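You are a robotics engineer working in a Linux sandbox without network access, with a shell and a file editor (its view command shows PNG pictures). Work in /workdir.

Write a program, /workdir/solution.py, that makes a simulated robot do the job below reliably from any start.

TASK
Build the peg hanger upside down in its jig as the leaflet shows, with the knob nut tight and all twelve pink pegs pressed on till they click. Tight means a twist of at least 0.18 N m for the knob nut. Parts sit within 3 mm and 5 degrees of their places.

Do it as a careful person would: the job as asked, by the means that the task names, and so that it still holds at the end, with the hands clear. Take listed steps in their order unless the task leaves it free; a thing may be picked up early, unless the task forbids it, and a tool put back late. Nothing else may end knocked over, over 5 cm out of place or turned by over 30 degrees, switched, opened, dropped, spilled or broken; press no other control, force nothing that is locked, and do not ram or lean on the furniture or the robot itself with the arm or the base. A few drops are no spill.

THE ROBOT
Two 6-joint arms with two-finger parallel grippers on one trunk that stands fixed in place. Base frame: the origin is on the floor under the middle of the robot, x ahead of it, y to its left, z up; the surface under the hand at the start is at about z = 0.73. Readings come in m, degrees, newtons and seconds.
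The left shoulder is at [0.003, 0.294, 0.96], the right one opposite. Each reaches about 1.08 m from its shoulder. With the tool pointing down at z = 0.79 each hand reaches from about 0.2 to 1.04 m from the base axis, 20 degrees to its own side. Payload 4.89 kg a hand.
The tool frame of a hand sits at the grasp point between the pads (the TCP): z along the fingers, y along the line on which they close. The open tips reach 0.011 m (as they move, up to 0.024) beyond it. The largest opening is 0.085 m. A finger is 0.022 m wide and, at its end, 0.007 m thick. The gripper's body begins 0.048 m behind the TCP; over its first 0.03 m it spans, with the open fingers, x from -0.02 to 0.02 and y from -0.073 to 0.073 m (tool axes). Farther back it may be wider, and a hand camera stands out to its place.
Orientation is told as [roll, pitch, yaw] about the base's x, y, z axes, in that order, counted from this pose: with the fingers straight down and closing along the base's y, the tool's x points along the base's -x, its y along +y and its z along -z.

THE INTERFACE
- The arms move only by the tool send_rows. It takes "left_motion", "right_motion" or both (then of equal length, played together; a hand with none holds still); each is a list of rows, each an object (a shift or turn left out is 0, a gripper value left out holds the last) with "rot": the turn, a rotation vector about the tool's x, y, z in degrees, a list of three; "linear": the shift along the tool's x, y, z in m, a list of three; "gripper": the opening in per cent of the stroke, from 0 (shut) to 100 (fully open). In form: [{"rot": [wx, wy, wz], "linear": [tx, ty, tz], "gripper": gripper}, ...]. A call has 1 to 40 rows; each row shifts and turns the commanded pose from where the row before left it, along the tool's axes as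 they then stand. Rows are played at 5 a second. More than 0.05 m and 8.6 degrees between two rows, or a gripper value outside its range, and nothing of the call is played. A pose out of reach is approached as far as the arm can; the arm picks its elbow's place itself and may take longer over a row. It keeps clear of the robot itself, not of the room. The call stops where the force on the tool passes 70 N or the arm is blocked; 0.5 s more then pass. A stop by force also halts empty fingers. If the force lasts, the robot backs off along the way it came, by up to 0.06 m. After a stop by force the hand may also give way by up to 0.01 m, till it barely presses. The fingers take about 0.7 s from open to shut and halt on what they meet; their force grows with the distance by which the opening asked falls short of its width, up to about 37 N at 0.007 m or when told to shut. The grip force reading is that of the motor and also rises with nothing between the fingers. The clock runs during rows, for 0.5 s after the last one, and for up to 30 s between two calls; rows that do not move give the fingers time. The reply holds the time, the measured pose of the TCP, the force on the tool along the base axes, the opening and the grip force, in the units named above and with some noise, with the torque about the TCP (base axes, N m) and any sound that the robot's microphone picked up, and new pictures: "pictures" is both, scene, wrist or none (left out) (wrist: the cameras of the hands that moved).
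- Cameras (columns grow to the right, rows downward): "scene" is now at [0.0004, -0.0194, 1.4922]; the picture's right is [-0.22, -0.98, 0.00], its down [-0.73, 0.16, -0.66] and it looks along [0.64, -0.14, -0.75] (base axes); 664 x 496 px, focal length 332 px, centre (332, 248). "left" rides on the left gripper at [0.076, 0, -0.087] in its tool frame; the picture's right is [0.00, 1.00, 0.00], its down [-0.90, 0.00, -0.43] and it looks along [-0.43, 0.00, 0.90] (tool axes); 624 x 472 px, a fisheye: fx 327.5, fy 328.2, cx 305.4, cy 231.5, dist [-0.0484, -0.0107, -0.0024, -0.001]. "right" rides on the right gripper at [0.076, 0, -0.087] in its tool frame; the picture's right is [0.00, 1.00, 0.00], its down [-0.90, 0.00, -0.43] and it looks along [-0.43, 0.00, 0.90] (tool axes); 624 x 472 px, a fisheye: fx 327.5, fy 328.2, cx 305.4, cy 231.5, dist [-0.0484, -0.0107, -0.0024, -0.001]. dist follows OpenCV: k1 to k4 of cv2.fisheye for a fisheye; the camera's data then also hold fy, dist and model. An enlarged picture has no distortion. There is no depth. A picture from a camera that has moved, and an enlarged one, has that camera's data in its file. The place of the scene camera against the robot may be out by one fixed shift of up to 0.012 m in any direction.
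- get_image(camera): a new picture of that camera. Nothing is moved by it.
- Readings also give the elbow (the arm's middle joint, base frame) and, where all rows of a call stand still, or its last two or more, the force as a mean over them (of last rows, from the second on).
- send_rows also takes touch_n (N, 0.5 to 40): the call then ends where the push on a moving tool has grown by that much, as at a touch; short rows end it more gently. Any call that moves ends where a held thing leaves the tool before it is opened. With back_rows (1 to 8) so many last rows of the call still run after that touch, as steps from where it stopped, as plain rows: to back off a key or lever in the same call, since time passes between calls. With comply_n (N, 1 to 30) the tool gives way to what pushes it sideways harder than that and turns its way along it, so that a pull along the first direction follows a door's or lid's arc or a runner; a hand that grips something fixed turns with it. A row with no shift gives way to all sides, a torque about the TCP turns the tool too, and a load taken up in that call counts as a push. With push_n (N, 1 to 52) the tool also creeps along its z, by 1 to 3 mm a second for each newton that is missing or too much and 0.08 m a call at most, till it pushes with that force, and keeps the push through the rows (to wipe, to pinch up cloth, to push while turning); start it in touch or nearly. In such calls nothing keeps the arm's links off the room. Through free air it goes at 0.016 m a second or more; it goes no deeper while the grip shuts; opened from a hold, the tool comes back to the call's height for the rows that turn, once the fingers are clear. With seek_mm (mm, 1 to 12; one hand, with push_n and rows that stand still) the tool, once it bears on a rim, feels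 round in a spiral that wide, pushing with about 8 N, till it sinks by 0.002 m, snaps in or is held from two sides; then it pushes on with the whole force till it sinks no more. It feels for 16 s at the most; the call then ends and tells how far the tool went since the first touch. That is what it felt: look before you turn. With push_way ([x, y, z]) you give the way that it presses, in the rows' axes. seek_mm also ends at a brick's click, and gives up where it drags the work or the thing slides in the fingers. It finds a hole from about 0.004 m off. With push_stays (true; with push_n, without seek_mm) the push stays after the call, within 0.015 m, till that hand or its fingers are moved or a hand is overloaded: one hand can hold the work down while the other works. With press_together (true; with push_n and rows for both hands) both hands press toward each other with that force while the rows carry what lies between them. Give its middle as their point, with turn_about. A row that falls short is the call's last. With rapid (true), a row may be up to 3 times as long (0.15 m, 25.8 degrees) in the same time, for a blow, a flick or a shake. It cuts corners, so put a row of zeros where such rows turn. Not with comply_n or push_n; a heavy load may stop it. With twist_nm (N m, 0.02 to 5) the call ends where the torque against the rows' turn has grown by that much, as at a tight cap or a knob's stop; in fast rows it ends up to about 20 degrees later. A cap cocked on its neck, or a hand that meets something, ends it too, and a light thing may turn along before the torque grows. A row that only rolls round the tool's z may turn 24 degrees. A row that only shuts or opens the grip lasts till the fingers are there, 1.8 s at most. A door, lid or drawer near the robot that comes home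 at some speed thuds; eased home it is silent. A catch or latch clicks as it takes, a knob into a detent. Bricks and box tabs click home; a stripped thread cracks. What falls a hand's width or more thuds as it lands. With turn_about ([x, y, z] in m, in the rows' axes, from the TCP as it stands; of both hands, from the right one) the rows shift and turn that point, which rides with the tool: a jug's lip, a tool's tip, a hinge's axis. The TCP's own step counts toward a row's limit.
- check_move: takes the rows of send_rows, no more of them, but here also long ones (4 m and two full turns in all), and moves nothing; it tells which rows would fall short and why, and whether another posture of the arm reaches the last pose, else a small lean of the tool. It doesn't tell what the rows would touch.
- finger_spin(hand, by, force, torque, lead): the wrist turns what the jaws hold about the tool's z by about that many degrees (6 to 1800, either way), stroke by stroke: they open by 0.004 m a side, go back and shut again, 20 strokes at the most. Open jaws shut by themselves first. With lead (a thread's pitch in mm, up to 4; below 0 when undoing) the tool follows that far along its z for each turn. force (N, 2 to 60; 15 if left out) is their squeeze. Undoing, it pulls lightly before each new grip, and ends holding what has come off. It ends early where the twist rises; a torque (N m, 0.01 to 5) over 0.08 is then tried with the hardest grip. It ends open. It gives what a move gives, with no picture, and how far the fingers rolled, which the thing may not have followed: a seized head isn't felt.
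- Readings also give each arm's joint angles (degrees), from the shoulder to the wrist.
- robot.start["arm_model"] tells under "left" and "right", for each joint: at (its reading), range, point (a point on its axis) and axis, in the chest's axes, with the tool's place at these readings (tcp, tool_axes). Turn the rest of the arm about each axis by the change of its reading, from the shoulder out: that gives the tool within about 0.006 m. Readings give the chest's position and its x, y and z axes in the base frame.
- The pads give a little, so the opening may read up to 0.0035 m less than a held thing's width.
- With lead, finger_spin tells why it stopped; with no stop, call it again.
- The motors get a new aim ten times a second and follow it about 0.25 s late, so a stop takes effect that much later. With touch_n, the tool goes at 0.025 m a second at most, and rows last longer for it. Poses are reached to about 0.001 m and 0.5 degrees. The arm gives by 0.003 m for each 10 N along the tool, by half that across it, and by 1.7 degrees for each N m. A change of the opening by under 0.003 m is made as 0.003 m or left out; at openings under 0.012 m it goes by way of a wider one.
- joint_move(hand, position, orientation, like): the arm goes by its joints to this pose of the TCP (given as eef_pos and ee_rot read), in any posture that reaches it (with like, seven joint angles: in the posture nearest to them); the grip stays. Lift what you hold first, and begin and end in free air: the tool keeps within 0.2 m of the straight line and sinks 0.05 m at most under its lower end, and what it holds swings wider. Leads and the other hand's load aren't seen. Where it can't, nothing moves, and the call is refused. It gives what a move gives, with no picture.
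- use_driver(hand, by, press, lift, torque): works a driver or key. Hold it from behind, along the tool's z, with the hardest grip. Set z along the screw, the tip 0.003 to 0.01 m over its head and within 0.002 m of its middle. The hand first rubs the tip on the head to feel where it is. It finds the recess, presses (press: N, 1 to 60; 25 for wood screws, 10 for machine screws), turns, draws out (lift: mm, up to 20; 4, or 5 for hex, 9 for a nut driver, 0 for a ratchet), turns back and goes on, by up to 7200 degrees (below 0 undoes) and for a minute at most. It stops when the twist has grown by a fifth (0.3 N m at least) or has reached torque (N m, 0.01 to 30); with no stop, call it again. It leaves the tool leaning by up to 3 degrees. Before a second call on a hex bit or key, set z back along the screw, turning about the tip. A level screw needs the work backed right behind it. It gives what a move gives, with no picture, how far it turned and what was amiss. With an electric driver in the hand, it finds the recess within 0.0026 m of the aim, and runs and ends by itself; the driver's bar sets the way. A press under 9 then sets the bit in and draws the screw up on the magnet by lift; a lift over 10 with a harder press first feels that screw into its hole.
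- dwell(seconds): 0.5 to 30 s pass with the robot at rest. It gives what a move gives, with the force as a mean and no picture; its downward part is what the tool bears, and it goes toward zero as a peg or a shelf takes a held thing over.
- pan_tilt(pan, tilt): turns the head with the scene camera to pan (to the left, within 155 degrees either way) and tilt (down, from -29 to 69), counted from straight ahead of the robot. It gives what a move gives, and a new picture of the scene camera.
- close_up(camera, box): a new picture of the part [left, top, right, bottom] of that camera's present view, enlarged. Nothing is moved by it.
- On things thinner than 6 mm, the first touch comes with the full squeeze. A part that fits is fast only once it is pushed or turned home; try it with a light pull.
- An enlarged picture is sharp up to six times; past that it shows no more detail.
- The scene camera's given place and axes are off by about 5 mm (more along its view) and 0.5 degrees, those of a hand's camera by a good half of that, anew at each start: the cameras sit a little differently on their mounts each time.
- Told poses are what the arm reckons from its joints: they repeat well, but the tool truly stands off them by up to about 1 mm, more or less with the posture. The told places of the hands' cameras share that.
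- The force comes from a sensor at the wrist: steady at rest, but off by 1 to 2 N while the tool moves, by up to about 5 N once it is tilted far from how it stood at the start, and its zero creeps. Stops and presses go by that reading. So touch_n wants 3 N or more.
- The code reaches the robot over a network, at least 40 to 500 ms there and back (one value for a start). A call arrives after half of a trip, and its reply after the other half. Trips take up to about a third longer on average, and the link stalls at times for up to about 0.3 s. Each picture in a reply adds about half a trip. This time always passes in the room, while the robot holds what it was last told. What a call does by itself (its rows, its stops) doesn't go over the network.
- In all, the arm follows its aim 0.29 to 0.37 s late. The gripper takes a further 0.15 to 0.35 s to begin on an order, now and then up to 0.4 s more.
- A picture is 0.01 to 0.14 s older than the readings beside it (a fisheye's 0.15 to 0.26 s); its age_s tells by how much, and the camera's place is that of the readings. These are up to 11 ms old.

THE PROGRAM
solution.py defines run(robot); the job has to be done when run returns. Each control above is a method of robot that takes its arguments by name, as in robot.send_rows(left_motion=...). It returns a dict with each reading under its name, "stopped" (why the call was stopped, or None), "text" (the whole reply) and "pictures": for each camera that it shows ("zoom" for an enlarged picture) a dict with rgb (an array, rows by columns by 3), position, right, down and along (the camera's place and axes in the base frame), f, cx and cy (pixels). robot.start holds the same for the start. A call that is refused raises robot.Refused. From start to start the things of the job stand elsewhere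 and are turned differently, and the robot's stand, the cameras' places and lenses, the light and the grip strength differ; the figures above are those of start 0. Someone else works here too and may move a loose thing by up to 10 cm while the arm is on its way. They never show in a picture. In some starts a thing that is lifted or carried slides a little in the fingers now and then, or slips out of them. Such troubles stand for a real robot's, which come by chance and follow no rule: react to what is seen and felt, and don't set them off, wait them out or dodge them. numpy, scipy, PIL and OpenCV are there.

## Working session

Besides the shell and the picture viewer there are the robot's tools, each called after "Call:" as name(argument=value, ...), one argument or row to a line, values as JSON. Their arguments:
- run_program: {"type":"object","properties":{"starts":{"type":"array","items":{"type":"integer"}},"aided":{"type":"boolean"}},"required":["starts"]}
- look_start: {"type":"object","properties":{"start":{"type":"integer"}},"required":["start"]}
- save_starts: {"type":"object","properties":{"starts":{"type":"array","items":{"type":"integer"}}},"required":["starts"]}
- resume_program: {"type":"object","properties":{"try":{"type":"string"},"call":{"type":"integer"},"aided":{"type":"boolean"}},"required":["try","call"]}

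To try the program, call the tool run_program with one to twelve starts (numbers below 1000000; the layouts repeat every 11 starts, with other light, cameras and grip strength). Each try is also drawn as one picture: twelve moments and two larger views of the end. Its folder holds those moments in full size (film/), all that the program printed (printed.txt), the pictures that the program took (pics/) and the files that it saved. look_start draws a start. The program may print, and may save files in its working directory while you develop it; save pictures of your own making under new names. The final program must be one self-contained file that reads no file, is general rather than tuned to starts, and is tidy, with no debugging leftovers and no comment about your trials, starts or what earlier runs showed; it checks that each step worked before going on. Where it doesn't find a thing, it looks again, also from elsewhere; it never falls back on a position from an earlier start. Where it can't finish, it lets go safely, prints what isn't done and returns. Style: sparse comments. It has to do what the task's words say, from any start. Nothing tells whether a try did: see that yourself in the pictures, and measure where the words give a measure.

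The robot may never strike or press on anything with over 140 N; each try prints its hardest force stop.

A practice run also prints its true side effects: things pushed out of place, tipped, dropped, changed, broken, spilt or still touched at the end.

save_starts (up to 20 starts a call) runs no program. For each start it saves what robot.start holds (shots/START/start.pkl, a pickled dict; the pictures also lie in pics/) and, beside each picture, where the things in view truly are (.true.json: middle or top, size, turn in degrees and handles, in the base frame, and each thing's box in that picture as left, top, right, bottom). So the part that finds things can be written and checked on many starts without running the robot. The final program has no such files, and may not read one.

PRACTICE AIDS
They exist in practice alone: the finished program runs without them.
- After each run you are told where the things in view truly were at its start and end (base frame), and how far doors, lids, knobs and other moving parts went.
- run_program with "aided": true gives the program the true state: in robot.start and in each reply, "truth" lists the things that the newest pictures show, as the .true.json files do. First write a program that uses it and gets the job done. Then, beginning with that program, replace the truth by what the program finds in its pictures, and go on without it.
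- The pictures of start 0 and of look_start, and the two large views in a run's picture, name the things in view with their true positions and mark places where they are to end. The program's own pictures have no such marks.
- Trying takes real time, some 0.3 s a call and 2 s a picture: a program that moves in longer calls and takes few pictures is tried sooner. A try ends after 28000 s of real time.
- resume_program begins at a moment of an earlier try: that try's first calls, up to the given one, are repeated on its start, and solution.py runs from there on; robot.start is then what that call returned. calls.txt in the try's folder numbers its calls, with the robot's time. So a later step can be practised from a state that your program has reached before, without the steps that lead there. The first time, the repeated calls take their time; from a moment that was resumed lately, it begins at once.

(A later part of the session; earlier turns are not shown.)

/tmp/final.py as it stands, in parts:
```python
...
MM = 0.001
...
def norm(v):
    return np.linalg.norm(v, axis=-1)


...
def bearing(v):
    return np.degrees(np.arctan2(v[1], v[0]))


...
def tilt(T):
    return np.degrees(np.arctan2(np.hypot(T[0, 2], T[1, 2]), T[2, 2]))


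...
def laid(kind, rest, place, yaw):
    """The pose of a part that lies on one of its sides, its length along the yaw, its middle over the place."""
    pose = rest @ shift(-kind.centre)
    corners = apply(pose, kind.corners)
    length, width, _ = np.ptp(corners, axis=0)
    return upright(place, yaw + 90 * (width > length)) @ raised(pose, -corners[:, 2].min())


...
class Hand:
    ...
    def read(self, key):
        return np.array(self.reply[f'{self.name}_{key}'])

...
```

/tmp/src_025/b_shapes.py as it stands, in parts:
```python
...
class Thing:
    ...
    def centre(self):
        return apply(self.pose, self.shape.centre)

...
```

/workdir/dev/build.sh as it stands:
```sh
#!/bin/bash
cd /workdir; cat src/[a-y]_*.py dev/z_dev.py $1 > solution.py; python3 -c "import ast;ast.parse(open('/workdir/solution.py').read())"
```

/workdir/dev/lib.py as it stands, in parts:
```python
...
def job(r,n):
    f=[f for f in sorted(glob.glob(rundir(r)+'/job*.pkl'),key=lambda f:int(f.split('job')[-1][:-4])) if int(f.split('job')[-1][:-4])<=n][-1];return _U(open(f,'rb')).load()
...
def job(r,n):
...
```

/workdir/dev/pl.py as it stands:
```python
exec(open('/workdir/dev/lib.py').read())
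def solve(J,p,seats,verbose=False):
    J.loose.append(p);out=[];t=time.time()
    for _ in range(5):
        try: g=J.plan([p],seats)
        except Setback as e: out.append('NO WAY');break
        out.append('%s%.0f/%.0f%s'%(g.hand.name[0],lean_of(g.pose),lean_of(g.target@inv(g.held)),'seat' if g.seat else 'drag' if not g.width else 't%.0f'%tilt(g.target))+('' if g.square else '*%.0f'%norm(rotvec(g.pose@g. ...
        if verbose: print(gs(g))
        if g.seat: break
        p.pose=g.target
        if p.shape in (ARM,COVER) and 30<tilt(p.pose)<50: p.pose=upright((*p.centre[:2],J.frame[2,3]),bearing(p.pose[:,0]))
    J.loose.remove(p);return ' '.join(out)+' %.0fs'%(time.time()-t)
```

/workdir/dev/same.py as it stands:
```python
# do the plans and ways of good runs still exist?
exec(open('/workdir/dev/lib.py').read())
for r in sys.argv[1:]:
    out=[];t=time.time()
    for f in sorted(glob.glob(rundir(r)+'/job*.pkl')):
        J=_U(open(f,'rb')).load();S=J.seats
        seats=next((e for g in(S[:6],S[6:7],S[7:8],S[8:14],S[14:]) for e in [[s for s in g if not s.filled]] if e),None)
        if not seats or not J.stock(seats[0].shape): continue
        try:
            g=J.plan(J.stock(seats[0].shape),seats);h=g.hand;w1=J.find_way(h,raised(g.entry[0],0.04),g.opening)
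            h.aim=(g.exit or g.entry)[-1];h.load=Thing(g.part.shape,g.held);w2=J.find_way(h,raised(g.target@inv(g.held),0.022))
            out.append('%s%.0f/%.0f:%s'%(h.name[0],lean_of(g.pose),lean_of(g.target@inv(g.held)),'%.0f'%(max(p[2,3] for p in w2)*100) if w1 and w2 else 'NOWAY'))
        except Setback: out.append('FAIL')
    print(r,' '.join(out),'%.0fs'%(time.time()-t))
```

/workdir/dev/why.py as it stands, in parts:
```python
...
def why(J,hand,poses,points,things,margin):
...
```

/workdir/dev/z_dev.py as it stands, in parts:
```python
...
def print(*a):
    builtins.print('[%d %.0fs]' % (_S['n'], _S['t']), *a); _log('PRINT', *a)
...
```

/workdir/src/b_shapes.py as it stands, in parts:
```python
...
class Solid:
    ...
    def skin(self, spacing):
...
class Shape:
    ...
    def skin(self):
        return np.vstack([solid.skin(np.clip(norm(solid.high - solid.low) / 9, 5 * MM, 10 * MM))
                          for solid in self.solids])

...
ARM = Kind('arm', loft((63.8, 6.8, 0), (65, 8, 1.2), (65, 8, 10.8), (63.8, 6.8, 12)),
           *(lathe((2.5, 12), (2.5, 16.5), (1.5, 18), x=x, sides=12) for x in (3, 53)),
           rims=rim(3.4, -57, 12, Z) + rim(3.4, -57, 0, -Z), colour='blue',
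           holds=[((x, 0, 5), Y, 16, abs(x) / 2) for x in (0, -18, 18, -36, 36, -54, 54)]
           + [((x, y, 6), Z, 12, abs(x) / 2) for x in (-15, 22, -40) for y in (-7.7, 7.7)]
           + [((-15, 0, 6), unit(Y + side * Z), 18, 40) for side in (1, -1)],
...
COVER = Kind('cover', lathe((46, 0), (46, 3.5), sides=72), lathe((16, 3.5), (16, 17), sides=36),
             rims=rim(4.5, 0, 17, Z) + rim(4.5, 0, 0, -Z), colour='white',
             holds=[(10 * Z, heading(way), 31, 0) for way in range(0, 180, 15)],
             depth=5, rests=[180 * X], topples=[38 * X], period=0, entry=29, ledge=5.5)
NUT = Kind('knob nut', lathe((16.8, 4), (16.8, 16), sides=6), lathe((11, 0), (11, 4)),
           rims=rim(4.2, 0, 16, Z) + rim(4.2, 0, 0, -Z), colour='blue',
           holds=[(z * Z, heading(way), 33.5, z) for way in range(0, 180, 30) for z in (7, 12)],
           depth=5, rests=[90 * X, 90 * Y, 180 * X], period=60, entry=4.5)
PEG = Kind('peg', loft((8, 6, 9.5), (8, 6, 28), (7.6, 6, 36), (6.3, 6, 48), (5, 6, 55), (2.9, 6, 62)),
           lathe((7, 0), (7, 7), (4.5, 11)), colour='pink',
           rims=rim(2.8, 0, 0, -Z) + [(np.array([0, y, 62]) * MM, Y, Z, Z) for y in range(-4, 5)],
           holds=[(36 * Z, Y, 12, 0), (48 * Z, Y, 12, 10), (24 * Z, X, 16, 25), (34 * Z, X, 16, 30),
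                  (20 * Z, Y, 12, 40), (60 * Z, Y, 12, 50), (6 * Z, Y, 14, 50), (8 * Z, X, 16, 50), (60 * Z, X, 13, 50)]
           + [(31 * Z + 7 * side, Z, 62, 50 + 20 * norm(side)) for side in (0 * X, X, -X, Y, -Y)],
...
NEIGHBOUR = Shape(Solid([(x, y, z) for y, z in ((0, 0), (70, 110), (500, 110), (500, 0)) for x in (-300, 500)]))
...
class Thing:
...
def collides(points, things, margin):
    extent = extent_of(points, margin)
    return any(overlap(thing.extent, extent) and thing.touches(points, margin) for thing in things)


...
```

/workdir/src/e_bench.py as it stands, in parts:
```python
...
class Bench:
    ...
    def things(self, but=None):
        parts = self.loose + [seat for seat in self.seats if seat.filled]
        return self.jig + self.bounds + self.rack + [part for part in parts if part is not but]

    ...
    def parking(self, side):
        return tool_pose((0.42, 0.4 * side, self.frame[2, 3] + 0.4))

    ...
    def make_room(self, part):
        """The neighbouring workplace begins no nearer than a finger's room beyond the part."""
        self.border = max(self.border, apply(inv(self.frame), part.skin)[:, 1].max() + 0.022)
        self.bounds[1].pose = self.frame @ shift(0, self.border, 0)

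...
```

```bash
cd /workdir && nproc && sed -i "s/J=_U(open(f,'rb')).load();S/J=job(r,int(f.split('job')[-1][:-4]));S/" dev/same.py && cat > dev/fa.py <<'E'
# fuzz: one last part of a kind anywhere on the bench
exec(open('/workdir/dev/why.py').read())
rng=np.random.default_rng(int(sys.argv[1]));N=int(sys.argv[2]);kind=globals()[sys.argv[3]];res=Counter()
x0,x1,y0,y1=eval(sys.argv[4])
for it in range(N):
    r='32.%d'%rng.integers(45,56);J=job(r,45)
    for h in J.hands:h.failures=[];h.aim=J.parking(h.side)
    k={ARM:6,COVER:7,NUT:8,PEG:20}[kind]
    for s in J.seats[:k]: s.filled=True
    seat=max([s for s in J.seats[:k] if s.shape is kind],key=lambda s:s.centre[1]*(1 if kind is ARM else -1));seat.filled=False
    J.loose=[p for p in J.loose if not any(s.shape is p.shape for s in J.seats[:k])]
    for _ in range(1000):
        off=np.array([rng.uniform(x0,x1),rng.uniform(y0,y1),0]);z=rng.choice([0,0.0102,0.08])
        i=rng.integers(len(kind.rests));P=laid(kind,kind.rests[i],J.frame[:3,3]+off+z*Z,rng.uniform(0,360));p=Thing(kind,P)
        if collides(p.skin+2*MM*Z,[t for t in J.things() if t.shape is not NEIGHBOUR],0): continue
        if collides(np.array([[*p.centre[:2],p.skin[:,2].min()-4*MM]]),J.things(),0): break
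    J.make_room(p)
    o=solve(J,p,[seat]);key='FAIL' if 'seat' not in o else 'drag' if 'drag' in o else 'ok';res[key]+=1
    if key=='FAIL': print(r,kind.name,(off*1000).round()[:2],'r%.0f'%(norm(off)*1000),z,'tilt %.0f dir %.0f'%(tilt(P),bearing(Thing(kind,P).length)),o,flush=True)
print(kind.name,res)
E
export OMP_NUM_THREADS=1 OPENBLAS_NUM_THREADS=1
(timeout 550 python3 dev/fa.py 1 60 ARM "(-0.2,0.3,-0.1,0.45)" > /tmp/f1.txt 2>&1 &
timeout 550 python3 dev/fa.py 2 60 PEG "(-0.2,0.33,-0.43,0.3)" > /tmp/f2.txt 2>&1 &
timeout 550 python3 dev/same.py 32.51 24.37 > /tmp/f3.txt 2>&1 &
wait); cat /tmp/f[123].txt
```

```text
2
32.49 arm [-43.  72.] r84 0.0 tilt 132 dir -9 NO WAY 23s
32.51 arm [44. 17.] r47 0.0 tilt 0 dir -178 NO WAY 17s
32.48 arm [-20. -49.] r52 0.0 tilt 132 dir 95 NO WAY 23s
32.55 arm [-17. -68.] r70 0.0 tilt 132 dir 16 NO WAY 18s
32.47 arm [ 3. 65.] r65 0.0 tilt 132 dir 169 NO WAY 11s
32.49 arm [ 67. -13.] r68 0.0 tilt 90 dir 150 NO WAY 18s
32.55 arm [-90.  -8.] r90 0.0 tilt 132 dir 58 NO WAY 15s
32.47 arm [-26. -54.] r60 0.0 tilt 90 dir 134 NO WAY 12s
32.54 arm [-16.  38.] r42 0.0 tilt 0 dir 156 NO WAY 13s
32.48 arm [15. 53.] r55 0.0 tilt 132 dir -20 NO WAY 12s
32.54 arm [-35. -31.] r47 0.0 tilt 90 dir 69 NO WAY 27s
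arm Counter({'ok': 45, 'FAIL': 11, 'drag': 4})
32.46 peg [148. -20.] r150 0.0 tilt 0 dir 137 NO WAY 13s
32.52 peg [50. 76.] r91 0.0 tilt 90 dir 37 NO WAY 16s
32.50 peg [ 239. -349.] r423 0.0 tilt 90 dir -7 NO WAY 8s
32.54 peg [ 310. -420.] r522 0.0 tilt 90 dir -98 NO WAY 5s
32.53 peg [-50. -74.] r89 0.0 tilt 90 dir 87 NO WAY 38s
32.47 peg [29.  6.] r30 0.0 tilt 90 dir -13 NO WAY 30s
32.49 peg [35. 88.] r95 0.0 tilt 0 dir 159 NO WAY 12s
32.54 peg [-92. -31.] r97 0.0 tilt 90 dir -49 NO WAY 22s
32.50 peg [ 282. -348.] r448 0.0 tilt 0 dir 57 NO WAY 5s
32.55 peg [ 83. 132.] r156 0.0 tilt 0 dir -3 NO WAY 6s
32.47 peg [86. 67.] r109 0.0 tilt 90 dir 58 NO WAY 9s
32.53 peg [-75. -38.] r84 0.0 tilt 90 dir -132 NO WAY 55s
32.47 peg [-138.  -30.] r142 0.0 tilt 0 dir 80 NO WAY 20s
32.55 peg [-54. -81.] r98 0.0 tilt 90 dir 173 NO WAY 17s
peg Counter({'ok': 42, 'FAIL': 14, 'drag': 4})
32.51 l0/0:89 l0/0:89 l0/0:86 l0/0:89 l0/0:86 l10/10:88 r1/0:90 r1/0:90 r10/10:89 r10/10:89 r0/0:92 r0/0:92 r0/0:91 r0/0:89 r0/0:89 r0/0:89 r0/0:89 r0/0:89 r0/0:95 r0/0:95 r10/10:95 r10/10:89 r10/10:89 r20/20:89 r20/20:89 12s
24.37 l0/0:89 l0/0:89 l0/0:86 l0/0:89 l0/0:86 l15/15:85 l0/0:87 r0/0:90 r0/0:90 r10/10:89 r10/10:89 r0/0:92 r0/0:89 r0/0:89 r0/0:89 r0/0:89 r0/0:89 r0/0:89 r0/0:89 r0/0:89 r0/0:89 r10/10:89 r10/10:95 r10/10:95 r10/10:95 r20/20:95 r20/20:89 r20/20:89 r8/15:82 r8/15:81 r8/15:81 r8/15:81 r8/15:81 r8/15:82 r8/15:82 r8/15:82 r8/15:82 r8/15:82 r8/15:82 r8/15:81 r8/15:81 r8/15:82 r8/15:82 r8/15:82 r8/15:82 r8/15:82 r8/15:82 r8/15:82 r8/15:82 r8/15:82 r8/15:82 r8/15:82 r8/15:82 r8/15:82 r8/15:82 r8/15:82 r8/15:82 r8/15:82 r8/15:82 r8/15:82 r8/15:82 r8/15:82 r8/15:82 r8/15:82 r8/15:82 r8/15:82 r8/15:82 r8/15:82 r8/15:82 r8/15:82 r8/15:82 r8/15:82 r8/15:82 88s
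```

```bash
cd /workdir && dev/build.sh && rm -rf /tmp/src_037 && cp -r src /tmp/src_037
```

```text
(no output)
```

Call:
run_program(
  starts=[56,57,58,59,60,61,62,63,64,65,66],
)

```text
start 56: the program ran to its end; ended at 947 s after 379 calls; force stops 0; side effects: none; picture: runs/037_start56/film.png
truly, at the start (base frame, m): hanger arm middle [0.393, 0.079, 0.739], turned -2.0 degrees; hanger arm middle [0.467, 0.023, 0.739], turned 5.0 degrees; hanger arm middle [0.436, 0.213, 0.739], turned 19.0 degrees; hanger arm middle [0.702, 0.051, 0.739], turned 21.0 degrees; hanger arm middle [0.588, 0.143, 0.739], turned 10.0 degrees; hanger arm middle [0.65, 0.223, 0.739], turned -29.0 degrees; hub cover middle [0.382, -0.293, 0.738], turned -86.0 degrees; knob nut middle [0.435, -0.49, 0.738], turned -67.0 degrees; hanger peg middle [0.5, -0.343, 0.771], turned -90.0 degrees; hanger peg middle [0.5, -0.389, 0.771], turned -90.0 degrees; hanger peg middle [0.5, -0.435, 0.771], turned -90.0 degrees; hanger peg middle [0.5, -0.481, 0.771], turned -90.0 degrees; hanger peg middle [0.57, -0.343, 0.771], turned -90.0 degrees; hanger peg middle [0.57, -0.389, 0.771], turned -90.0 degrees; hanger peg middle [0.57, -0.435, 0.771], turned -90.0 degrees; hanger peg middle [0.57, -0.481, 0.771], turned -90.0 degrees
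truly, at the end (base frame, m): hanger arm middle [0.594, -0.183, 0.819], turned -30.0 degrees; hanger arm middle [0.52, -0.055, 0.819], turned 90.0 degrees; hanger arm middle [0.594, -0.098, 0.819], turned 30.0 degrees; hanger arm middle [0.52, -0.225, 0.819], turned -90.0 degrees; hanger arm middle [0.447, -0.182, 0.819], turned -149.0 degrees; hanger arm middle [0.447, -0.097, 0.819], turned 150.0 degrees; hub cover middle [0.52, -0.141, 0.83], turned -69.0 degrees; knob nut middle [0.52, -0.14, 0.847], turned -60.0 degrees; hanger peg middle [0.52, -0.052, 0.853], turned -89.0 degrees; hanger peg middle [0.597, -0.096, 0.853], turned 30.0 degrees; hanger peg middle [0.52, -0.002, 0.853], turned -89.0 degrees; hanger peg middle [0.64, -0.209, 0.853], turned -29.0 degrees; hanger peg middle [0.444, -0.096, 0.853], turned -29.0 degrees; hanger peg middle [0.597, -0.184, 0.853], turned -29.0 degrees; hanger peg middle [0.401, -0.071, 0.853], turned -30.0 degrees; hanger peg middle [0.401, -0.209, 0.853], turned 30.0 degrees
[378 940s] The hanger is built.
[379 947s] end, cpu 58

start 57: the program ran to its end; ended at 983 s after 382 calls; force stops 0; side effects: none; picture: runs/037_start57/film.png
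truly, at the start (base frame, m): hanger arm middle [0.414, 0.019, 0.739], turned 3.0 degrees; hanger arm middle [0.429, 0.121, 0.739], turned -24.0 degrees; hanger arm middle [0.385, 0.214, 0.739], turned 8.0 degrees; hanger arm middle [0.662, 0.061, 0.739], turned 10.0 degrees; hanger arm middle [0.636, 0.106, 0.739], turned 0.0 degrees; hanger arm middle [0.614, 0.164, 0.739], turned 16.0 degrees; hub cover middle [0.383, -0.334, 0.738], turned -117.0 degrees; knob nut middle [0.43, -0.486, 0.738], turned -95.0 degrees; hanger peg middle [0.5, -0.343, 0.771], turned -90.0 degrees; hanger peg middle [0.5, -0.389, 0.771], turned -90.0 degrees; hanger peg middle [0.5, -0.435, 0.771], turned -90.0 degrees; hanger peg middle [0.5, -0.481, 0.771], turned -90.0 degrees; hanger peg middle [0.57, -0.343, 0.771], turned -90.0 degrees; hanger peg middle [0.57, -0.389, 0.771], turned -90.0 degrees; hanger peg middle [0.57, -0.435, 0.771], turned -90.0 degrees; hanger peg middle [0.57, -0.481, 0.771], turned -90.0 degrees
truly, at the end (base frame, m): hanger arm middle [0.447, -0.097, 0.819], turned 150.0 degrees; hanger arm middle [0.447, -0.182, 0.819], turned -149.0 degrees; hanger arm middle [0.52, -0.055, 0.819], turned 90.0 degrees; hanger arm middle [0.52, -0.225, 0.819], turned -90.0 degrees; hanger arm middle [0.594, -0.183, 0.819], turned -30.0 degrees; hanger arm middle [0.594, -0.098, 0.819], turned 30.0 degrees; hub cover middle [0.52, -0.139, 0.83], turned -83.0 degrees; knob nut middle [0.52, -0.14, 0.847], turned -86.0 degrees; hanger peg middle [0.52, -0.052, 0.853], turned -89.0 degrees; hanger peg middle [0.597, -0.096, 0.853], turned 30.0 degrees; hanger peg middle [0.52, -0.002, 0.853], turned -90.0 degrees; hanger peg middle [0.64, -0.209, 0.853], turned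 -29.0 degrees; hanger peg middle [0.444, -0.096, 0.853], turned -30.0 degrees; hanger peg middle [0.597, -0.184, 0.853], turned -30.0 degrees; hanger peg middle [0.401, -0.071, 0.853], turned -30.0 degrees; hanger peg middle [0.401, -0.209, 0.853], turned 30.0 degrees
[331 876s] Trying again: the peg slipped out of the fingers.
[381 976s] The hanger is built.
[382 983s] end, cpu 60

start 58: the program ran to its end; ended at 901 s after 382 calls; force stops 0; side effects: none; picture: runs/037_start58/film.png
truly, at the start (base frame, m): hanger arm middle [0.393, 0.046, 0.739], turned -6.0 degrees; hanger arm middle [0.406, 0.111, 0.739], turned 17.0 degrees; hanger arm middle [0.392, 0.2, 0.739], turned -3.0 degrees; hanger arm middle [0.668, 0.061, 0.739], turned 9.0 degrees; hanger arm middle [0.642, 0.15, 0.739], turned 3.0 degrees; hanger arm middle [0.568, 0.223, 0.739], turned 24.0 degrees; hub cover middle [0.402, -0.303, 0.738], turned -82.0 degrees; knob nut middle [0.34, -0.497, 0.738], turned -56.0 degrees; hanger peg middle [0.5, -0.343, 0.771], turned -90.0 degrees; hanger peg middle [0.5, -0.389, 0.771], turned -90.0 degrees; hanger peg middle [0.5, -0.435, 0.771], turned -90.0 degrees; hanger peg middle [0.5, -0.481, 0.771], turned -90.0 degrees; hanger peg middle [0.57, -0.343, 0.771], turned -90.0 degrees; hanger peg middle [0.57, -0.389, 0.771], turned -90.0 degrees; hanger peg middle [0.57, -0.435, 0.771], turned -90.0 degrees; hanger peg middle [0.57, -0.481, 0.771], turned -90.0 degrees
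truly, at the end (base frame, m): hanger arm middle [0.594, -0.182, 0.819], turned -29.0 degrees; hanger arm middle [0.594, -0.098, 0.819], turned 30.0 degrees; hanger arm middle [0.52, -0.055, 0.819], turned 90.0 degrees; hanger arm middle [0.52, -0.225, 0.819], turned -89.0 degrees; hanger arm middle [0.447, -0.182, 0.819], turned -149.0 degrees; hanger arm middle [0.447, -0.097, 0.819], turned 150.0 degrees; hub cover middle [0.52, -0.14, 0.83], turned -38.0 degrees; knob nut middle [0.52, -0.14, 0.847], turned -34.0 degrees; hanger peg middle [0.52, -0.052, 0.853], turned -90.0 degrees; hanger peg middle [0.596, -0.096, 0.853], turned 30.0 degrees; hanger peg middle [0.52, -0.002, 0.853], turned -89.0 degrees; hanger peg middle [0.64, -0.208, 0.853], turned -30.0 degrees; hanger peg middle [0.444, -0.096, 0.853], turned -30.0 degrees; hanger peg middle [0.596, -0.184, 0.853], turned -29.0 degrees; hanger peg middle [0.401, -0.071, 0.853], turned -30.0 degrees; hanger peg middle [0.401, -0.209, 0.853], turned 30.0 degrees
[61 133s] Trying again: the arm was not gripped.
[381 895s] The hanger is built.
[382 901s] end, cpu 55

start 59: the program ran to its end; ended at 1021 s after 396 calls; force stops 0; side effects: none; picture: runs/037_start59/film.png
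truly, at the start (base frame, m): hanger arm middle [0.563, -0.023, 0.739], turned 0.0 degrees; hanger arm middle [0.463, 0.051, 0.739], turned 5.0 degrees; hanger arm middle [0.452, 0.184, 0.739], turned 1.0 degrees; hanger arm middle [0.727, 0.0, 0.739], turned 1.0 degrees; hanger arm middle [0.64, 0.063, 0.739], turned -5.0 degrees; hanger arm middle [0.609, 0.187, 0.739], turned 7.0 degrees; hub cover middle [0.452, -0.374, 0.738], turned -84.0 degrees; knob nut middle [0.441, -0.516, 0.738], turned -58.0 degrees; hanger peg middle [0.55, -0.393, 0.771], turned -90.0 degrees; hanger peg middle [0.55, -0.439, 0.771], turned -90.0 degrees; hanger peg middle [0.55, -0.485, 0.771], turned -90.0 degrees; hanger peg middle [0.55, -0.531, 0.771], turned -90.0 degrees; hanger peg middle [0.62, -0.393, 0.771], turned -90.0 degrees; hanger peg middle [0.62, -0.439, 0.771], turned -90.0 degrees; hanger peg middle [0.62, -0.485, 0.771], turned -90.0 degrees; hanger peg middle [0.62, -0.531, 0.771], turned -90.0 degrees
truly, at the end (base frame, m): hanger arm middle [0.497, -0.148, 0.819], turned 150.0 degrees; hanger arm middle [0.644, -0.148, 0.819], turned 30.0 degrees; hanger arm middle [0.57, -0.105, 0.819], turned 90.0 degrees; hanger arm middle [0.57, -0.275, 0.819], turned -90.0 degrees; hanger arm middle [0.644, -0.233, 0.819], turned -30.0 degrees; hanger arm middle [0.497, -0.232, 0.819], turned -150.0 degrees; hub cover middle [0.571, -0.19, 0.83], turned -67.0 degrees; knob nut middle [0.57, -0.19, 0.847], turned -63.0 degrees; hanger peg middle [0.57, -0.102, 0.853], turned -89.0 degrees; hanger peg middle [0.647, -0.146, 0.853], turned 30.0 degrees; hanger peg middle [0.57, -0.052, 0.853], turned -89.0 degrees; hanger peg middle [0.69, -0.259, 0.853], turned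 -30.0 degrees; hanger peg middle [0.495, -0.146, 0.853], turned -29.0 degrees; hanger peg middle [0.647, -0.234, 0.853], turned -30.0 degrees; hanger peg middle [0.451, -0.122, 0.853], turned -30.0 degrees; hanger peg middle [0.452, -0.259, 0.853], turned -150.0 degrees
[395 1014s] The hanger is built.
[396 1021s] end, cpu 60

start 60: the program ran to its end; ended at 1015 s after 370 calls; force stops 0; side effects: none; picture: runs/037_start60/film.png
truly, at the start (base frame, m): hanger arm middle [0.398, 0.006, 0.739], turned 14.0 degrees; hanger arm middle [0.422, 0.081, 0.739], turned -5.0 degrees; hanger arm middle [0.403, 0.166, 0.739], turned -31.0 degrees; hanger arm middle [0.659, 0.045, 0.739], turned 24.0 degrees; hanger arm middle [0.685, 0.133, 0.739], turned -1.0 degrees; hanger arm middle [0.569, 0.202, 0.739], turned -8.0 degrees; hub cover middle [0.386, -0.36, 0.738], turned -97.0 degrees; knob nut middle [0.396, -0.451, 0.738], turned -82.0 degrees; hanger peg middle [0.5, -0.343, 0.771], turned -90.0 degrees; hanger peg middle [0.5, -0.389, 0.771], turned -90.0 degrees; hanger peg middle [0.5, -0.435, 0.771], turned -90.0 degrees; hanger peg middle [0.5, -0.481, 0.771], turned -90.0 degrees; hanger peg middle [0.57, -0.343, 0.771], turned -90.0 degrees; hanger peg middle [0.57, -0.389, 0.771], turned -90.0 degrees; hanger peg middle [0.57, -0.435, 0.771], turned -90.0 degrees; hanger peg middle [0.57, -0.481, 0.771], turned -90.0 degrees
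truly, at the end (base frame, m): hanger arm middle [0.52, -0.055, 0.819], turned 91.0 degrees; hanger arm middle [0.594, -0.183, 0.819], turned -29.0 degrees; hanger arm middle [0.594, -0.097, 0.819], turned 31.0 degrees; hanger arm middle [0.52, -0.225, 0.819], turned -89.0 degrees; hanger arm middle [0.447, -0.182, 0.819], turned -150.0 degrees; hanger arm middle [0.447, -0.098, 0.819], turned 150.0 degrees; hub cover middle [0.521, -0.14, 0.83], turned -74.0 degrees; knob nut middle [0.52, -0.14, 0.847], turned -64.0 degrees; hanger peg middle [0.52, -0.052, 0.853], turned -89.0 degrees; hanger peg middle [0.597, -0.096, 0.853], turned 30.0 degrees; hanger peg middle [0.52, -0.002, 0.853], turned -90.0 degrees; hanger peg middle [0.64, -0.209, 0.853], turned -30.0 degrees; hanger peg middle [0.444, -0.096, 0.853], turned -29.0 degrees; hanger peg middle [0.597, -0.184, 0.853], turned -30.0 degrees; hanger peg middle [0.401, -0.071, 0.853], turned -30.0 degrees; hanger peg middle [0.401, -0.209, 0.853], turned -150.0 degrees
[369 1007s] The hanger is built.
[370 1014s] end, cpu 71

start 61: the program ran to its end; ended at 984 s after 370 calls; force stops 0; side effects: none; picture: runs/037_start61/film.png
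truly, at the start (base frame, m): hanger arm middle [0.385, -0.01, 0.739], turned -4.0 degrees; hanger arm middle [0.379, 0.076, 0.739], turned 15.0 degrees; hanger arm middle [0.426, 0.226, 0.739], turned 10.0 degrees; hanger arm middle [0.686, 0.026, 0.739], turned -7.0 degrees; hanger arm middle [0.551, 0.096, 0.739], turned -10.0 degrees; hanger arm middle [0.685, 0.15, 0.739], turned -7.0 degrees; hub cover middle [0.37, -0.344, 0.738], turned -88.0 degrees; knob nut middle [0.377, -0.457, 0.738], turned -114.0 degrees; hanger peg middle [0.5, -0.343, 0.771], turned -90.0 degrees; hanger peg middle [0.5, -0.389, 0.771], turned -90.0 degrees; hanger peg middle [0.5, -0.435, 0.771], turned -90.0 degrees; hanger peg middle [0.5, -0.481, 0.771], turned -90.0 degrees; hanger peg middle [0.57, -0.343, 0.771], turned -90.0 degrees; hanger peg middle [0.57, -0.389, 0.771], turned -90.0 degrees; hanger peg middle [0.57, -0.435, 0.771], turned -90.0 degrees; hanger peg middle [0.57, -0.481, 0.771], turned -90.0 degrees
truly, at the end (base frame, m): hanger arm middle [0.447, -0.098, 0.819], turned 150.0 degrees; hanger arm middle [0.594, -0.098, 0.819], turned 30.0 degrees; hanger arm middle [0.52, -0.055, 0.819], turned 90.0 degrees; hanger arm middle [0.52, -0.226, 0.819], turned -89.0 degrees; hanger arm middle [0.594, -0.182, 0.819], turned -29.0 degrees; hanger arm middle [0.447, -0.182, 0.819], turned -149.0 degrees; hub cover middle [0.52, -0.14, 0.83], turned -66.0 degrees; knob nut middle [0.52, -0.14, 0.847], turned -84.0 degrees; hanger peg middle [0.52, -0.052, 0.853], turned -90.0 degrees; hanger peg middle [0.597, -0.097, 0.853], turned 32.0 degrees; hanger peg middle [0.52, -0.002, 0.853], turned -89.0 degrees; hanger peg middle [0.64, -0.208, 0.853], turned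 -30.0 degrees; hanger peg middle [0.444, -0.096, 0.853], turned -30.0 degrees; hanger peg middle [0.596, -0.184, 0.853], turned -30.0 degrees; hanger peg middle [0.401, -0.071, 0.853], turned -30.0 degrees; hanger peg middle [0.401, -0.209, 0.853], turned 30.0 degrees
[369 977s] The hanger is built.
[370 984s] end, cpu 73

start 62: the program ran to its end; ended at 990 s after 375 calls; force stops 0; side effects: none; picture: runs/037_start62/film.png
truly, at the start (base frame, m): hanger arm middle [0.409, 0.059, 0.739], turned 1.0 degrees; hanger arm middle [0.403, 0.142, 0.739], turned -1.0 degrees; hanger arm middle [0.397, 0.194, 0.739], turned -1.0 degrees; hanger arm middle [0.567, 0.068, 0.739], turned -13.0 degrees; hanger arm middle [0.611, 0.129, 0.739], turned 7.0 degrees; hanger arm middle [0.556, 0.201, 0.739], turned -24.0 degrees; hub cover middle [0.419, -0.309, 0.738], turned -99.0 degrees; knob nut middle [0.339, -0.472, 0.738], turned -88.0 degrees; hanger peg middle [0.5, -0.343, 0.771], turned -90.0 degrees; hanger peg middle [0.5, -0.389, 0.771], turned -90.0 degrees; hanger peg middle [0.5, -0.435, 0.771], turned -90.0 degrees; hanger peg middle [0.5, -0.481, 0.771], turned -90.0 degrees; hanger peg middle [0.57, -0.343, 0.771], turned -90.0 degrees; hanger peg middle [0.57, -0.389, 0.771], turned -90.0 degrees; hanger peg middle [0.57, -0.435, 0.771], turned -90.0 degrees; hanger peg middle [0.57, -0.481, 0.771], turned -90.0 degrees
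truly, at the end (base frame, m): hanger arm middle [0.594, -0.182, 0.819], turned -30.0 degrees; hanger arm middle [0.593, -0.097, 0.819], turned 31.0 degrees; hanger arm middle [0.52, -0.055, 0.819], turned 90.0 degrees; hanger arm middle [0.447, -0.098, 0.819], turned 150.0 degrees; hanger arm middle [0.52, -0.225, 0.819], turned -89.0 degrees; hanger arm middle [0.447, -0.182, 0.819], turned -150.0 degrees; hub cover middle [0.52, -0.14, 0.83], turned -68.0 degrees; knob nut middle [0.52, -0.14, 0.847], turned -53.0 degrees; hanger peg middle [0.52, -0.052, 0.853], turned -89.0 degrees; hanger peg middle [0.52, -0.001, 0.853], turned -89.0 degrees; hanger peg middle [0.52, -0.229, 0.853], turned -89.0 degrees; hanger peg middle [0.64, -0.209, 0.853], turned -30.0 degrees; hanger peg middle [0.445, -0.096, 0.853], turned -29.0 degrees; hanger peg middle [0.596, -0.096, 0.853], turned 30.0 degrees; hanger peg middle [0.401, -0.072, 0.853], turned -29.0 degrees; hanger peg middle [0.401, -0.209, 0.853], turned 30.0 degrees
[374 983s] The hanger is built.
[375 990s] end, cpu 66

start 63: the program ran to its end; ended at 1172 s after 449 calls; force stops 0; side effects: none; picture: runs/037_start63/film.png
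truly, at the start (base frame, m): hanger arm middle [0.381, 0.047, 0.739], turned 11.0 degrees; hanger arm middle [0.386, 0.141, 0.739], turned 6.0 degrees; hanger arm middle [0.466, 0.231, 0.739], turned -2.0 degrees; hanger arm middle [0.653, 0.064, 0.739], turned 19.0 degrees; hanger arm middle [0.599, 0.144, 0.739], turned 12.0 degrees; hanger arm middle [0.631, 0.197, 0.739], turned 2.0 degrees; hub cover middle [0.392, -0.357, 0.738], turned -86.0 degrees; knob nut middle [0.386, -0.491, 0.738], turned -87.0 degrees; hanger peg middle [0.5, -0.343, 0.771], turned -90.0 degrees; hanger peg middle [0.5, -0.389, 0.771], turned -90.0 degrees; hanger peg middle [0.5, -0.435, 0.771], turned -90.0 degrees; hanger peg middle [0.5, -0.481, 0.771], turned -90.0 degrees; hanger peg middle [0.57, -0.343, 0.771], turned -90.0 degrees; hanger peg middle [0.57, -0.389, 0.771], turned -90.0 degrees; hanger peg middle [0.57, -0.435, 0.771], turned -90.0 degrees; hanger peg middle [0.57, -0.481, 0.771], turned -90.0 degrees
truly, at the end (base frame, m): hanger arm middle [0.593, -0.182, 0.819], turned -29.0 degrees; hanger arm middle [0.594, -0.098, 0.819], turned 30.0 degrees; hanger arm middle [0.52, -0.055, 0.819], turned 90.0 degrees; hanger arm middle [0.52, -0.225, 0.819], turned -89.0 degrees; hanger arm middle [0.446, -0.183, 0.819], turned -149.0 degrees; hanger arm middle [0.447, -0.097, 0.819], turned 150.0 degrees; hub cover middle [0.52, -0.14, 0.83], turned -39.0 degrees; knob nut middle [0.52, -0.14, 0.847], turned -57.0 degrees; hanger peg middle [0.52, -0.052, 0.853], turned -89.0 degrees; hanger peg middle [0.596, -0.184, 0.853], turned -29.0 degrees; hanger peg middle [0.52, -0.002, 0.853], turned -89.0 degrees; hanger peg middle [0.64, -0.208, 0.853], turned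 -29.0 degrees; hanger peg middle [0.444, -0.096, 0.853], turned -30.0 degrees; hanger peg middle [0.597, -0.096, 0.853], turned -150.0 degrees; hanger peg middle [0.401, -0.071, 0.853], turned -30.0 degrees; hanger peg middle [0.401, -0.21, 0.853], turned 31.0 degrees
[87 223s] Trying again: the arm slipped out of the fingers.
[336 902s] Trying again: the peg slipped out of the fingers.
[448 1165s] The hanger is built.
[449 1172s] end, cpu 116

start 64: the program ran to its end; ended at 931 s after 370 calls; force stops 0; side effects: none; picture: runs/037_start64/film.png
truly, at the start (base frame, m): hanger arm middle [0.411, 0.06, 0.739], turned -9.0 degrees; hanger arm middle [0.404, 0.135, 0.739], turned 21.0 degrees; hanger arm middle [0.537, 0.234, 0.739], turned 6.0 degrees; hanger arm middle [0.581, 0.065, 0.739], turned 5.0 degrees; hanger arm middle [0.611, 0.117, 0.739], turned 7.0 degrees; hanger arm middle [0.641, 0.169, 0.739], turned -5.0 degrees; hub cover middle [0.412, -0.319, 0.738], turned -92.0 degrees; knob nut middle [0.43, -0.425, 0.738], turned -67.0 degrees; hanger peg middle [0.5, -0.343, 0.771], turned -90.0 degrees; hanger peg middle [0.5, -0.389, 0.771], turned -90.0 degrees; hanger peg middle [0.5, -0.435, 0.771], turned -90.0 degrees; hanger peg middle [0.5, -0.481, 0.771], turned -90.0 degrees; hanger peg middle [0.57, -0.343, 0.771], turned -90.0 degrees; hanger peg middle [0.57, -0.389, 0.771], turned -90.0 degrees; hanger peg middle [0.57, -0.435, 0.771], turned -90.0 degrees; hanger peg middle [0.57, -0.481, 0.771], turned -90.0 degrees
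truly, at the end (base frame, m): hanger arm middle [0.594, -0.182, 0.819], turned -30.0 degrees; hanger arm middle [0.594, -0.098, 0.819], turned 30.0 degrees; hanger arm middle [0.447, -0.097, 0.819], turned 151.0 degrees; hanger arm middle [0.52, -0.055, 0.819], turned 90.0 degrees; hanger arm middle [0.52, -0.225, 0.819], turned -89.0 degrees; hanger arm middle [0.447, -0.182, 0.819], turned -149.0 degrees; hub cover middle [0.52, -0.14, 0.83], turned -83.0 degrees; knob nut middle [0.52, -0.14, 0.847], turned -57.0 degrees; hanger peg middle [0.52, -0.052, 0.853], turned -90.0 degrees; hanger peg middle [0.597, -0.096, 0.853], turned 30.0 degrees; hanger peg middle [0.52, -0.002, 0.853], turned -90.0 degrees; hanger peg middle [0.64, -0.209, 0.853], turned -30.0 degrees; hanger peg middle [0.444, -0.096, 0.853], turned -29.0 degrees; hanger peg middle [0.596, -0.184, 0.853], turned -30.0 degrees; hanger peg middle [0.401, -0.071, 0.853], turned -29.0 degrees; hanger peg middle [0.401, -0.21, 0.853], turned 30.0 degrees
[369 924s] The hanger is built.
[370 931s] end, cpu 52

start 65: the program ran to its end; ended at 945 s after 368 calls; force stops 0; side effects: none; picture: runs/037_start65/film.png
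truly, at the start (base frame, m): hanger arm middle [0.417, 0.035, 0.739], turned -11.0 degrees; hanger arm middle [0.401, 0.113, 0.739], turned 20.0 degrees; hanger arm middle [0.419, 0.213, 0.739], turned -3.0 degrees; hanger arm middle [0.663, 0.038, 0.739], turned -21.0 degrees; hanger arm middle [0.632, 0.13, 0.739], turned 22.0 degrees; hanger arm middle [0.587, 0.218, 0.739], turned 29.0 degrees; hub cover middle [0.384, -0.388, 0.738], turned -79.0 degrees; knob nut middle [0.442, -0.495, 0.738], turned -62.0 degrees; hanger peg middle [0.5, -0.343, 0.771], turned -90.0 degrees; hanger peg middle [0.5, -0.389, 0.771], turned -90.0 degrees; hanger peg middle [0.5, -0.435, 0.771], turned -90.0 degrees; hanger peg middle [0.5, -0.481, 0.771], turned -90.0 degrees; hanger peg middle [0.57, -0.343, 0.771], turned -90.0 degrees; hanger peg middle [0.57, -0.389, 0.771], turned -90.0 degrees; hanger peg middle [0.57, -0.435, 0.771], turned -90.0 degrees; hanger peg middle [0.57, -0.481, 0.771], turned -90.0 degrees
truly, at the end (base frame, m): hanger arm middle [0.447, -0.097, 0.819], turned 151.0 degrees; hanger arm middle [0.594, -0.182, 0.819], turned -29.0 degrees; hanger arm middle [0.52, -0.055, 0.819], turned 90.0 degrees; hanger arm middle [0.52, -0.225, 0.819], turned -89.0 degrees; hanger arm middle [0.446, -0.183, 0.819], turned -149.0 degrees; hanger arm middle [0.594, -0.098, 0.819], turned 30.0 degrees; hub cover middle [0.521, -0.14, 0.83], turned -39.0 degrees; knob nut middle [0.52, -0.14, 0.847], turned -34.0 degrees; hanger peg middle [0.52, -0.052, 0.853], turned -89.0 degrees; hanger peg middle [0.597, -0.096, 0.853], turned 30.0 degrees; hanger peg middle [0.52, -0.002, 0.853], turned -90.0 degrees; hanger peg middle [0.64, -0.208, 0.853],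 turned -30.0 degrees; hanger peg middle [0.444, -0.096, 0.853], turned -30.0 degrees; hanger peg middle [0.596, -0.184, 0.853], turned -30.0 degrees; hanger peg middle [0.401, -0.071, 0.853], turned -30.0 degrees; hanger peg middle [0.401, -0.21, 0.853], turned 30.0 degrees
[367 937s] The hanger is built.
[368 945s] end, cpu 53

start 66: the program ran to its end; ended at 1006 s after 379 calls; force stops 0; side effects: none; picture: runs/037_start66/film.png
truly, at the start (base frame, m): hanger arm middle [0.394, 0.041, 0.739], turned -21.0 degrees; hanger arm middle [0.423, 0.141, 0.739], turned -8.0 degrees; hanger arm middle [0.435, 0.232, 0.739], turned 15.0 degrees; hanger arm middle [0.573, 0.032, 0.739], turned 8.0 degrees; hanger arm middle [0.686, 0.133, 0.739], turned 23.0 degrees; hanger arm middle [0.641, 0.224, 0.739], turned 19.0 degrees; hub cover middle [0.371, -0.33, 0.738], turned -73.0 degrees; knob nut middle [0.374, -0.518, 0.738], turned -118.0 degrees; hanger peg middle [0.5, -0.343, 0.771], turned -90.0 degrees; hanger peg middle [0.5, -0.389, 0.771], turned -90.0 degrees; hanger peg middle [0.5, -0.435, 0.771], turned -90.0 degrees; hanger peg middle [0.5, -0.481, 0.771], turned -90.0 degrees; hanger peg middle [0.57, -0.343, 0.771], turned -90.0 degrees; hanger peg middle [0.57, -0.389, 0.771], turned -90.0 degrees; hanger peg middle [0.57, -0.435, 0.771], turned -90.0 degrees; hanger peg middle [0.57, -0.481, 0.771], turned -90.0 degrees
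truly, at the end (base frame, m): hanger arm middle [0.594, -0.182, 0.819], turned -29.0 degrees; hanger arm middle [0.52, -0.225, 0.819], turned -89.0 degrees; hanger arm middle [0.594, -0.098, 0.819], turned 30.0 degrees; hanger arm middle [0.52, -0.055, 0.819], turned 90.0 degrees; hanger arm middle [0.446, -0.183, 0.819], turned -149.0 degrees; hanger arm middle [0.447, -0.097, 0.819], turned 151.0 degrees; hub cover middle [0.52, -0.14, 0.83], turned 6.0 degrees; knob nut middle [0.52, -0.14, 0.847], turned -87.0 degrees; hanger peg middle [0.52, -0.052, 0.853], turned -90.0 degrees; hanger peg middle [0.597, -0.096, 0.853], turned 30.0 degrees; hanger peg middle [0.52, -0.002, 0.853], turned -90.0 degrees; hanger peg middle [0.64, -0.208, 0.853], turned -30.0 degrees; hanger peg middle [0.444, -0.096, 0.853], turned -29.0 degrees; hanger peg middle [0.596, -0.184, 0.853], turned -30.0 degrees; hanger peg middle [0.401, -0.071, 0.853], turned -29.0 degrees; hanger peg middle [0.401, -0.21, 0.853], turned 30.0 degrees
[223 663s] Trying again: the peg slipped out of the fingers.
[378 998s] The hanger is built.
[379 1006s] end, cpu 55
```

```bash
cd /workdir && ls src && diff -r src /tmp/src_037 && echo same; grep -c leant runs/037*/log.txt; cat src/[a-f]_*.py > solution.py; wc solution.py; awk 'length>120' solution.py; python3 -c "import ast;ast.parse(open('solution.py').read())"; grep -n "open(\|import \|#" solution.py | head -80
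```

```text
a_math.py
b_shapes.py
c_vision.py
d_hand.py
e_bench.py
f_job.py
same
runs/037_start56/log.txt:0
runs/037_start57/log.txt:0
runs/037_start58/log.txt:0
runs/037_start59/log.txt:0
runs/037_start60/log.txt:0
runs/037_start61/log.txt:0
runs/037_start62/log.txt:0
runs/037_start63/log.txt:0
runs/037_start64/log.txt:0
runs/037_start65/log.txt:0
runs/037_start66/log.txt:0
 1665  9852 82116 solution.py
2:from collections import Counter
3:from contextlib import suppress
4:from functools import cached_property, lru_cache
5:from itertools import islice, product
6:from time import process_time
8:import cv2
9:import numpy as np
10:from scipy import ndimage
11:from scipy.optimize import least_squares
12:from scipy.spatial import ConvexHull
13:from scipy.spatial.transform import Rotation
28:# Poses are 4 x 4 matrices, lengths metres, angles degrees.
116:# Shapes are given in millimetres.
347:# Seeing
605:# Moving
713:            # After a stop the commanded pose is known only roughly; the landings scatter about it.
753:# The bench: what stands where, and how the hands get about on it
757:# How a camera goes round a place: its distance to the side, its height, and the angle between its views.
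1037:# The job
1350:        # The pads centre the part and square it up.
```

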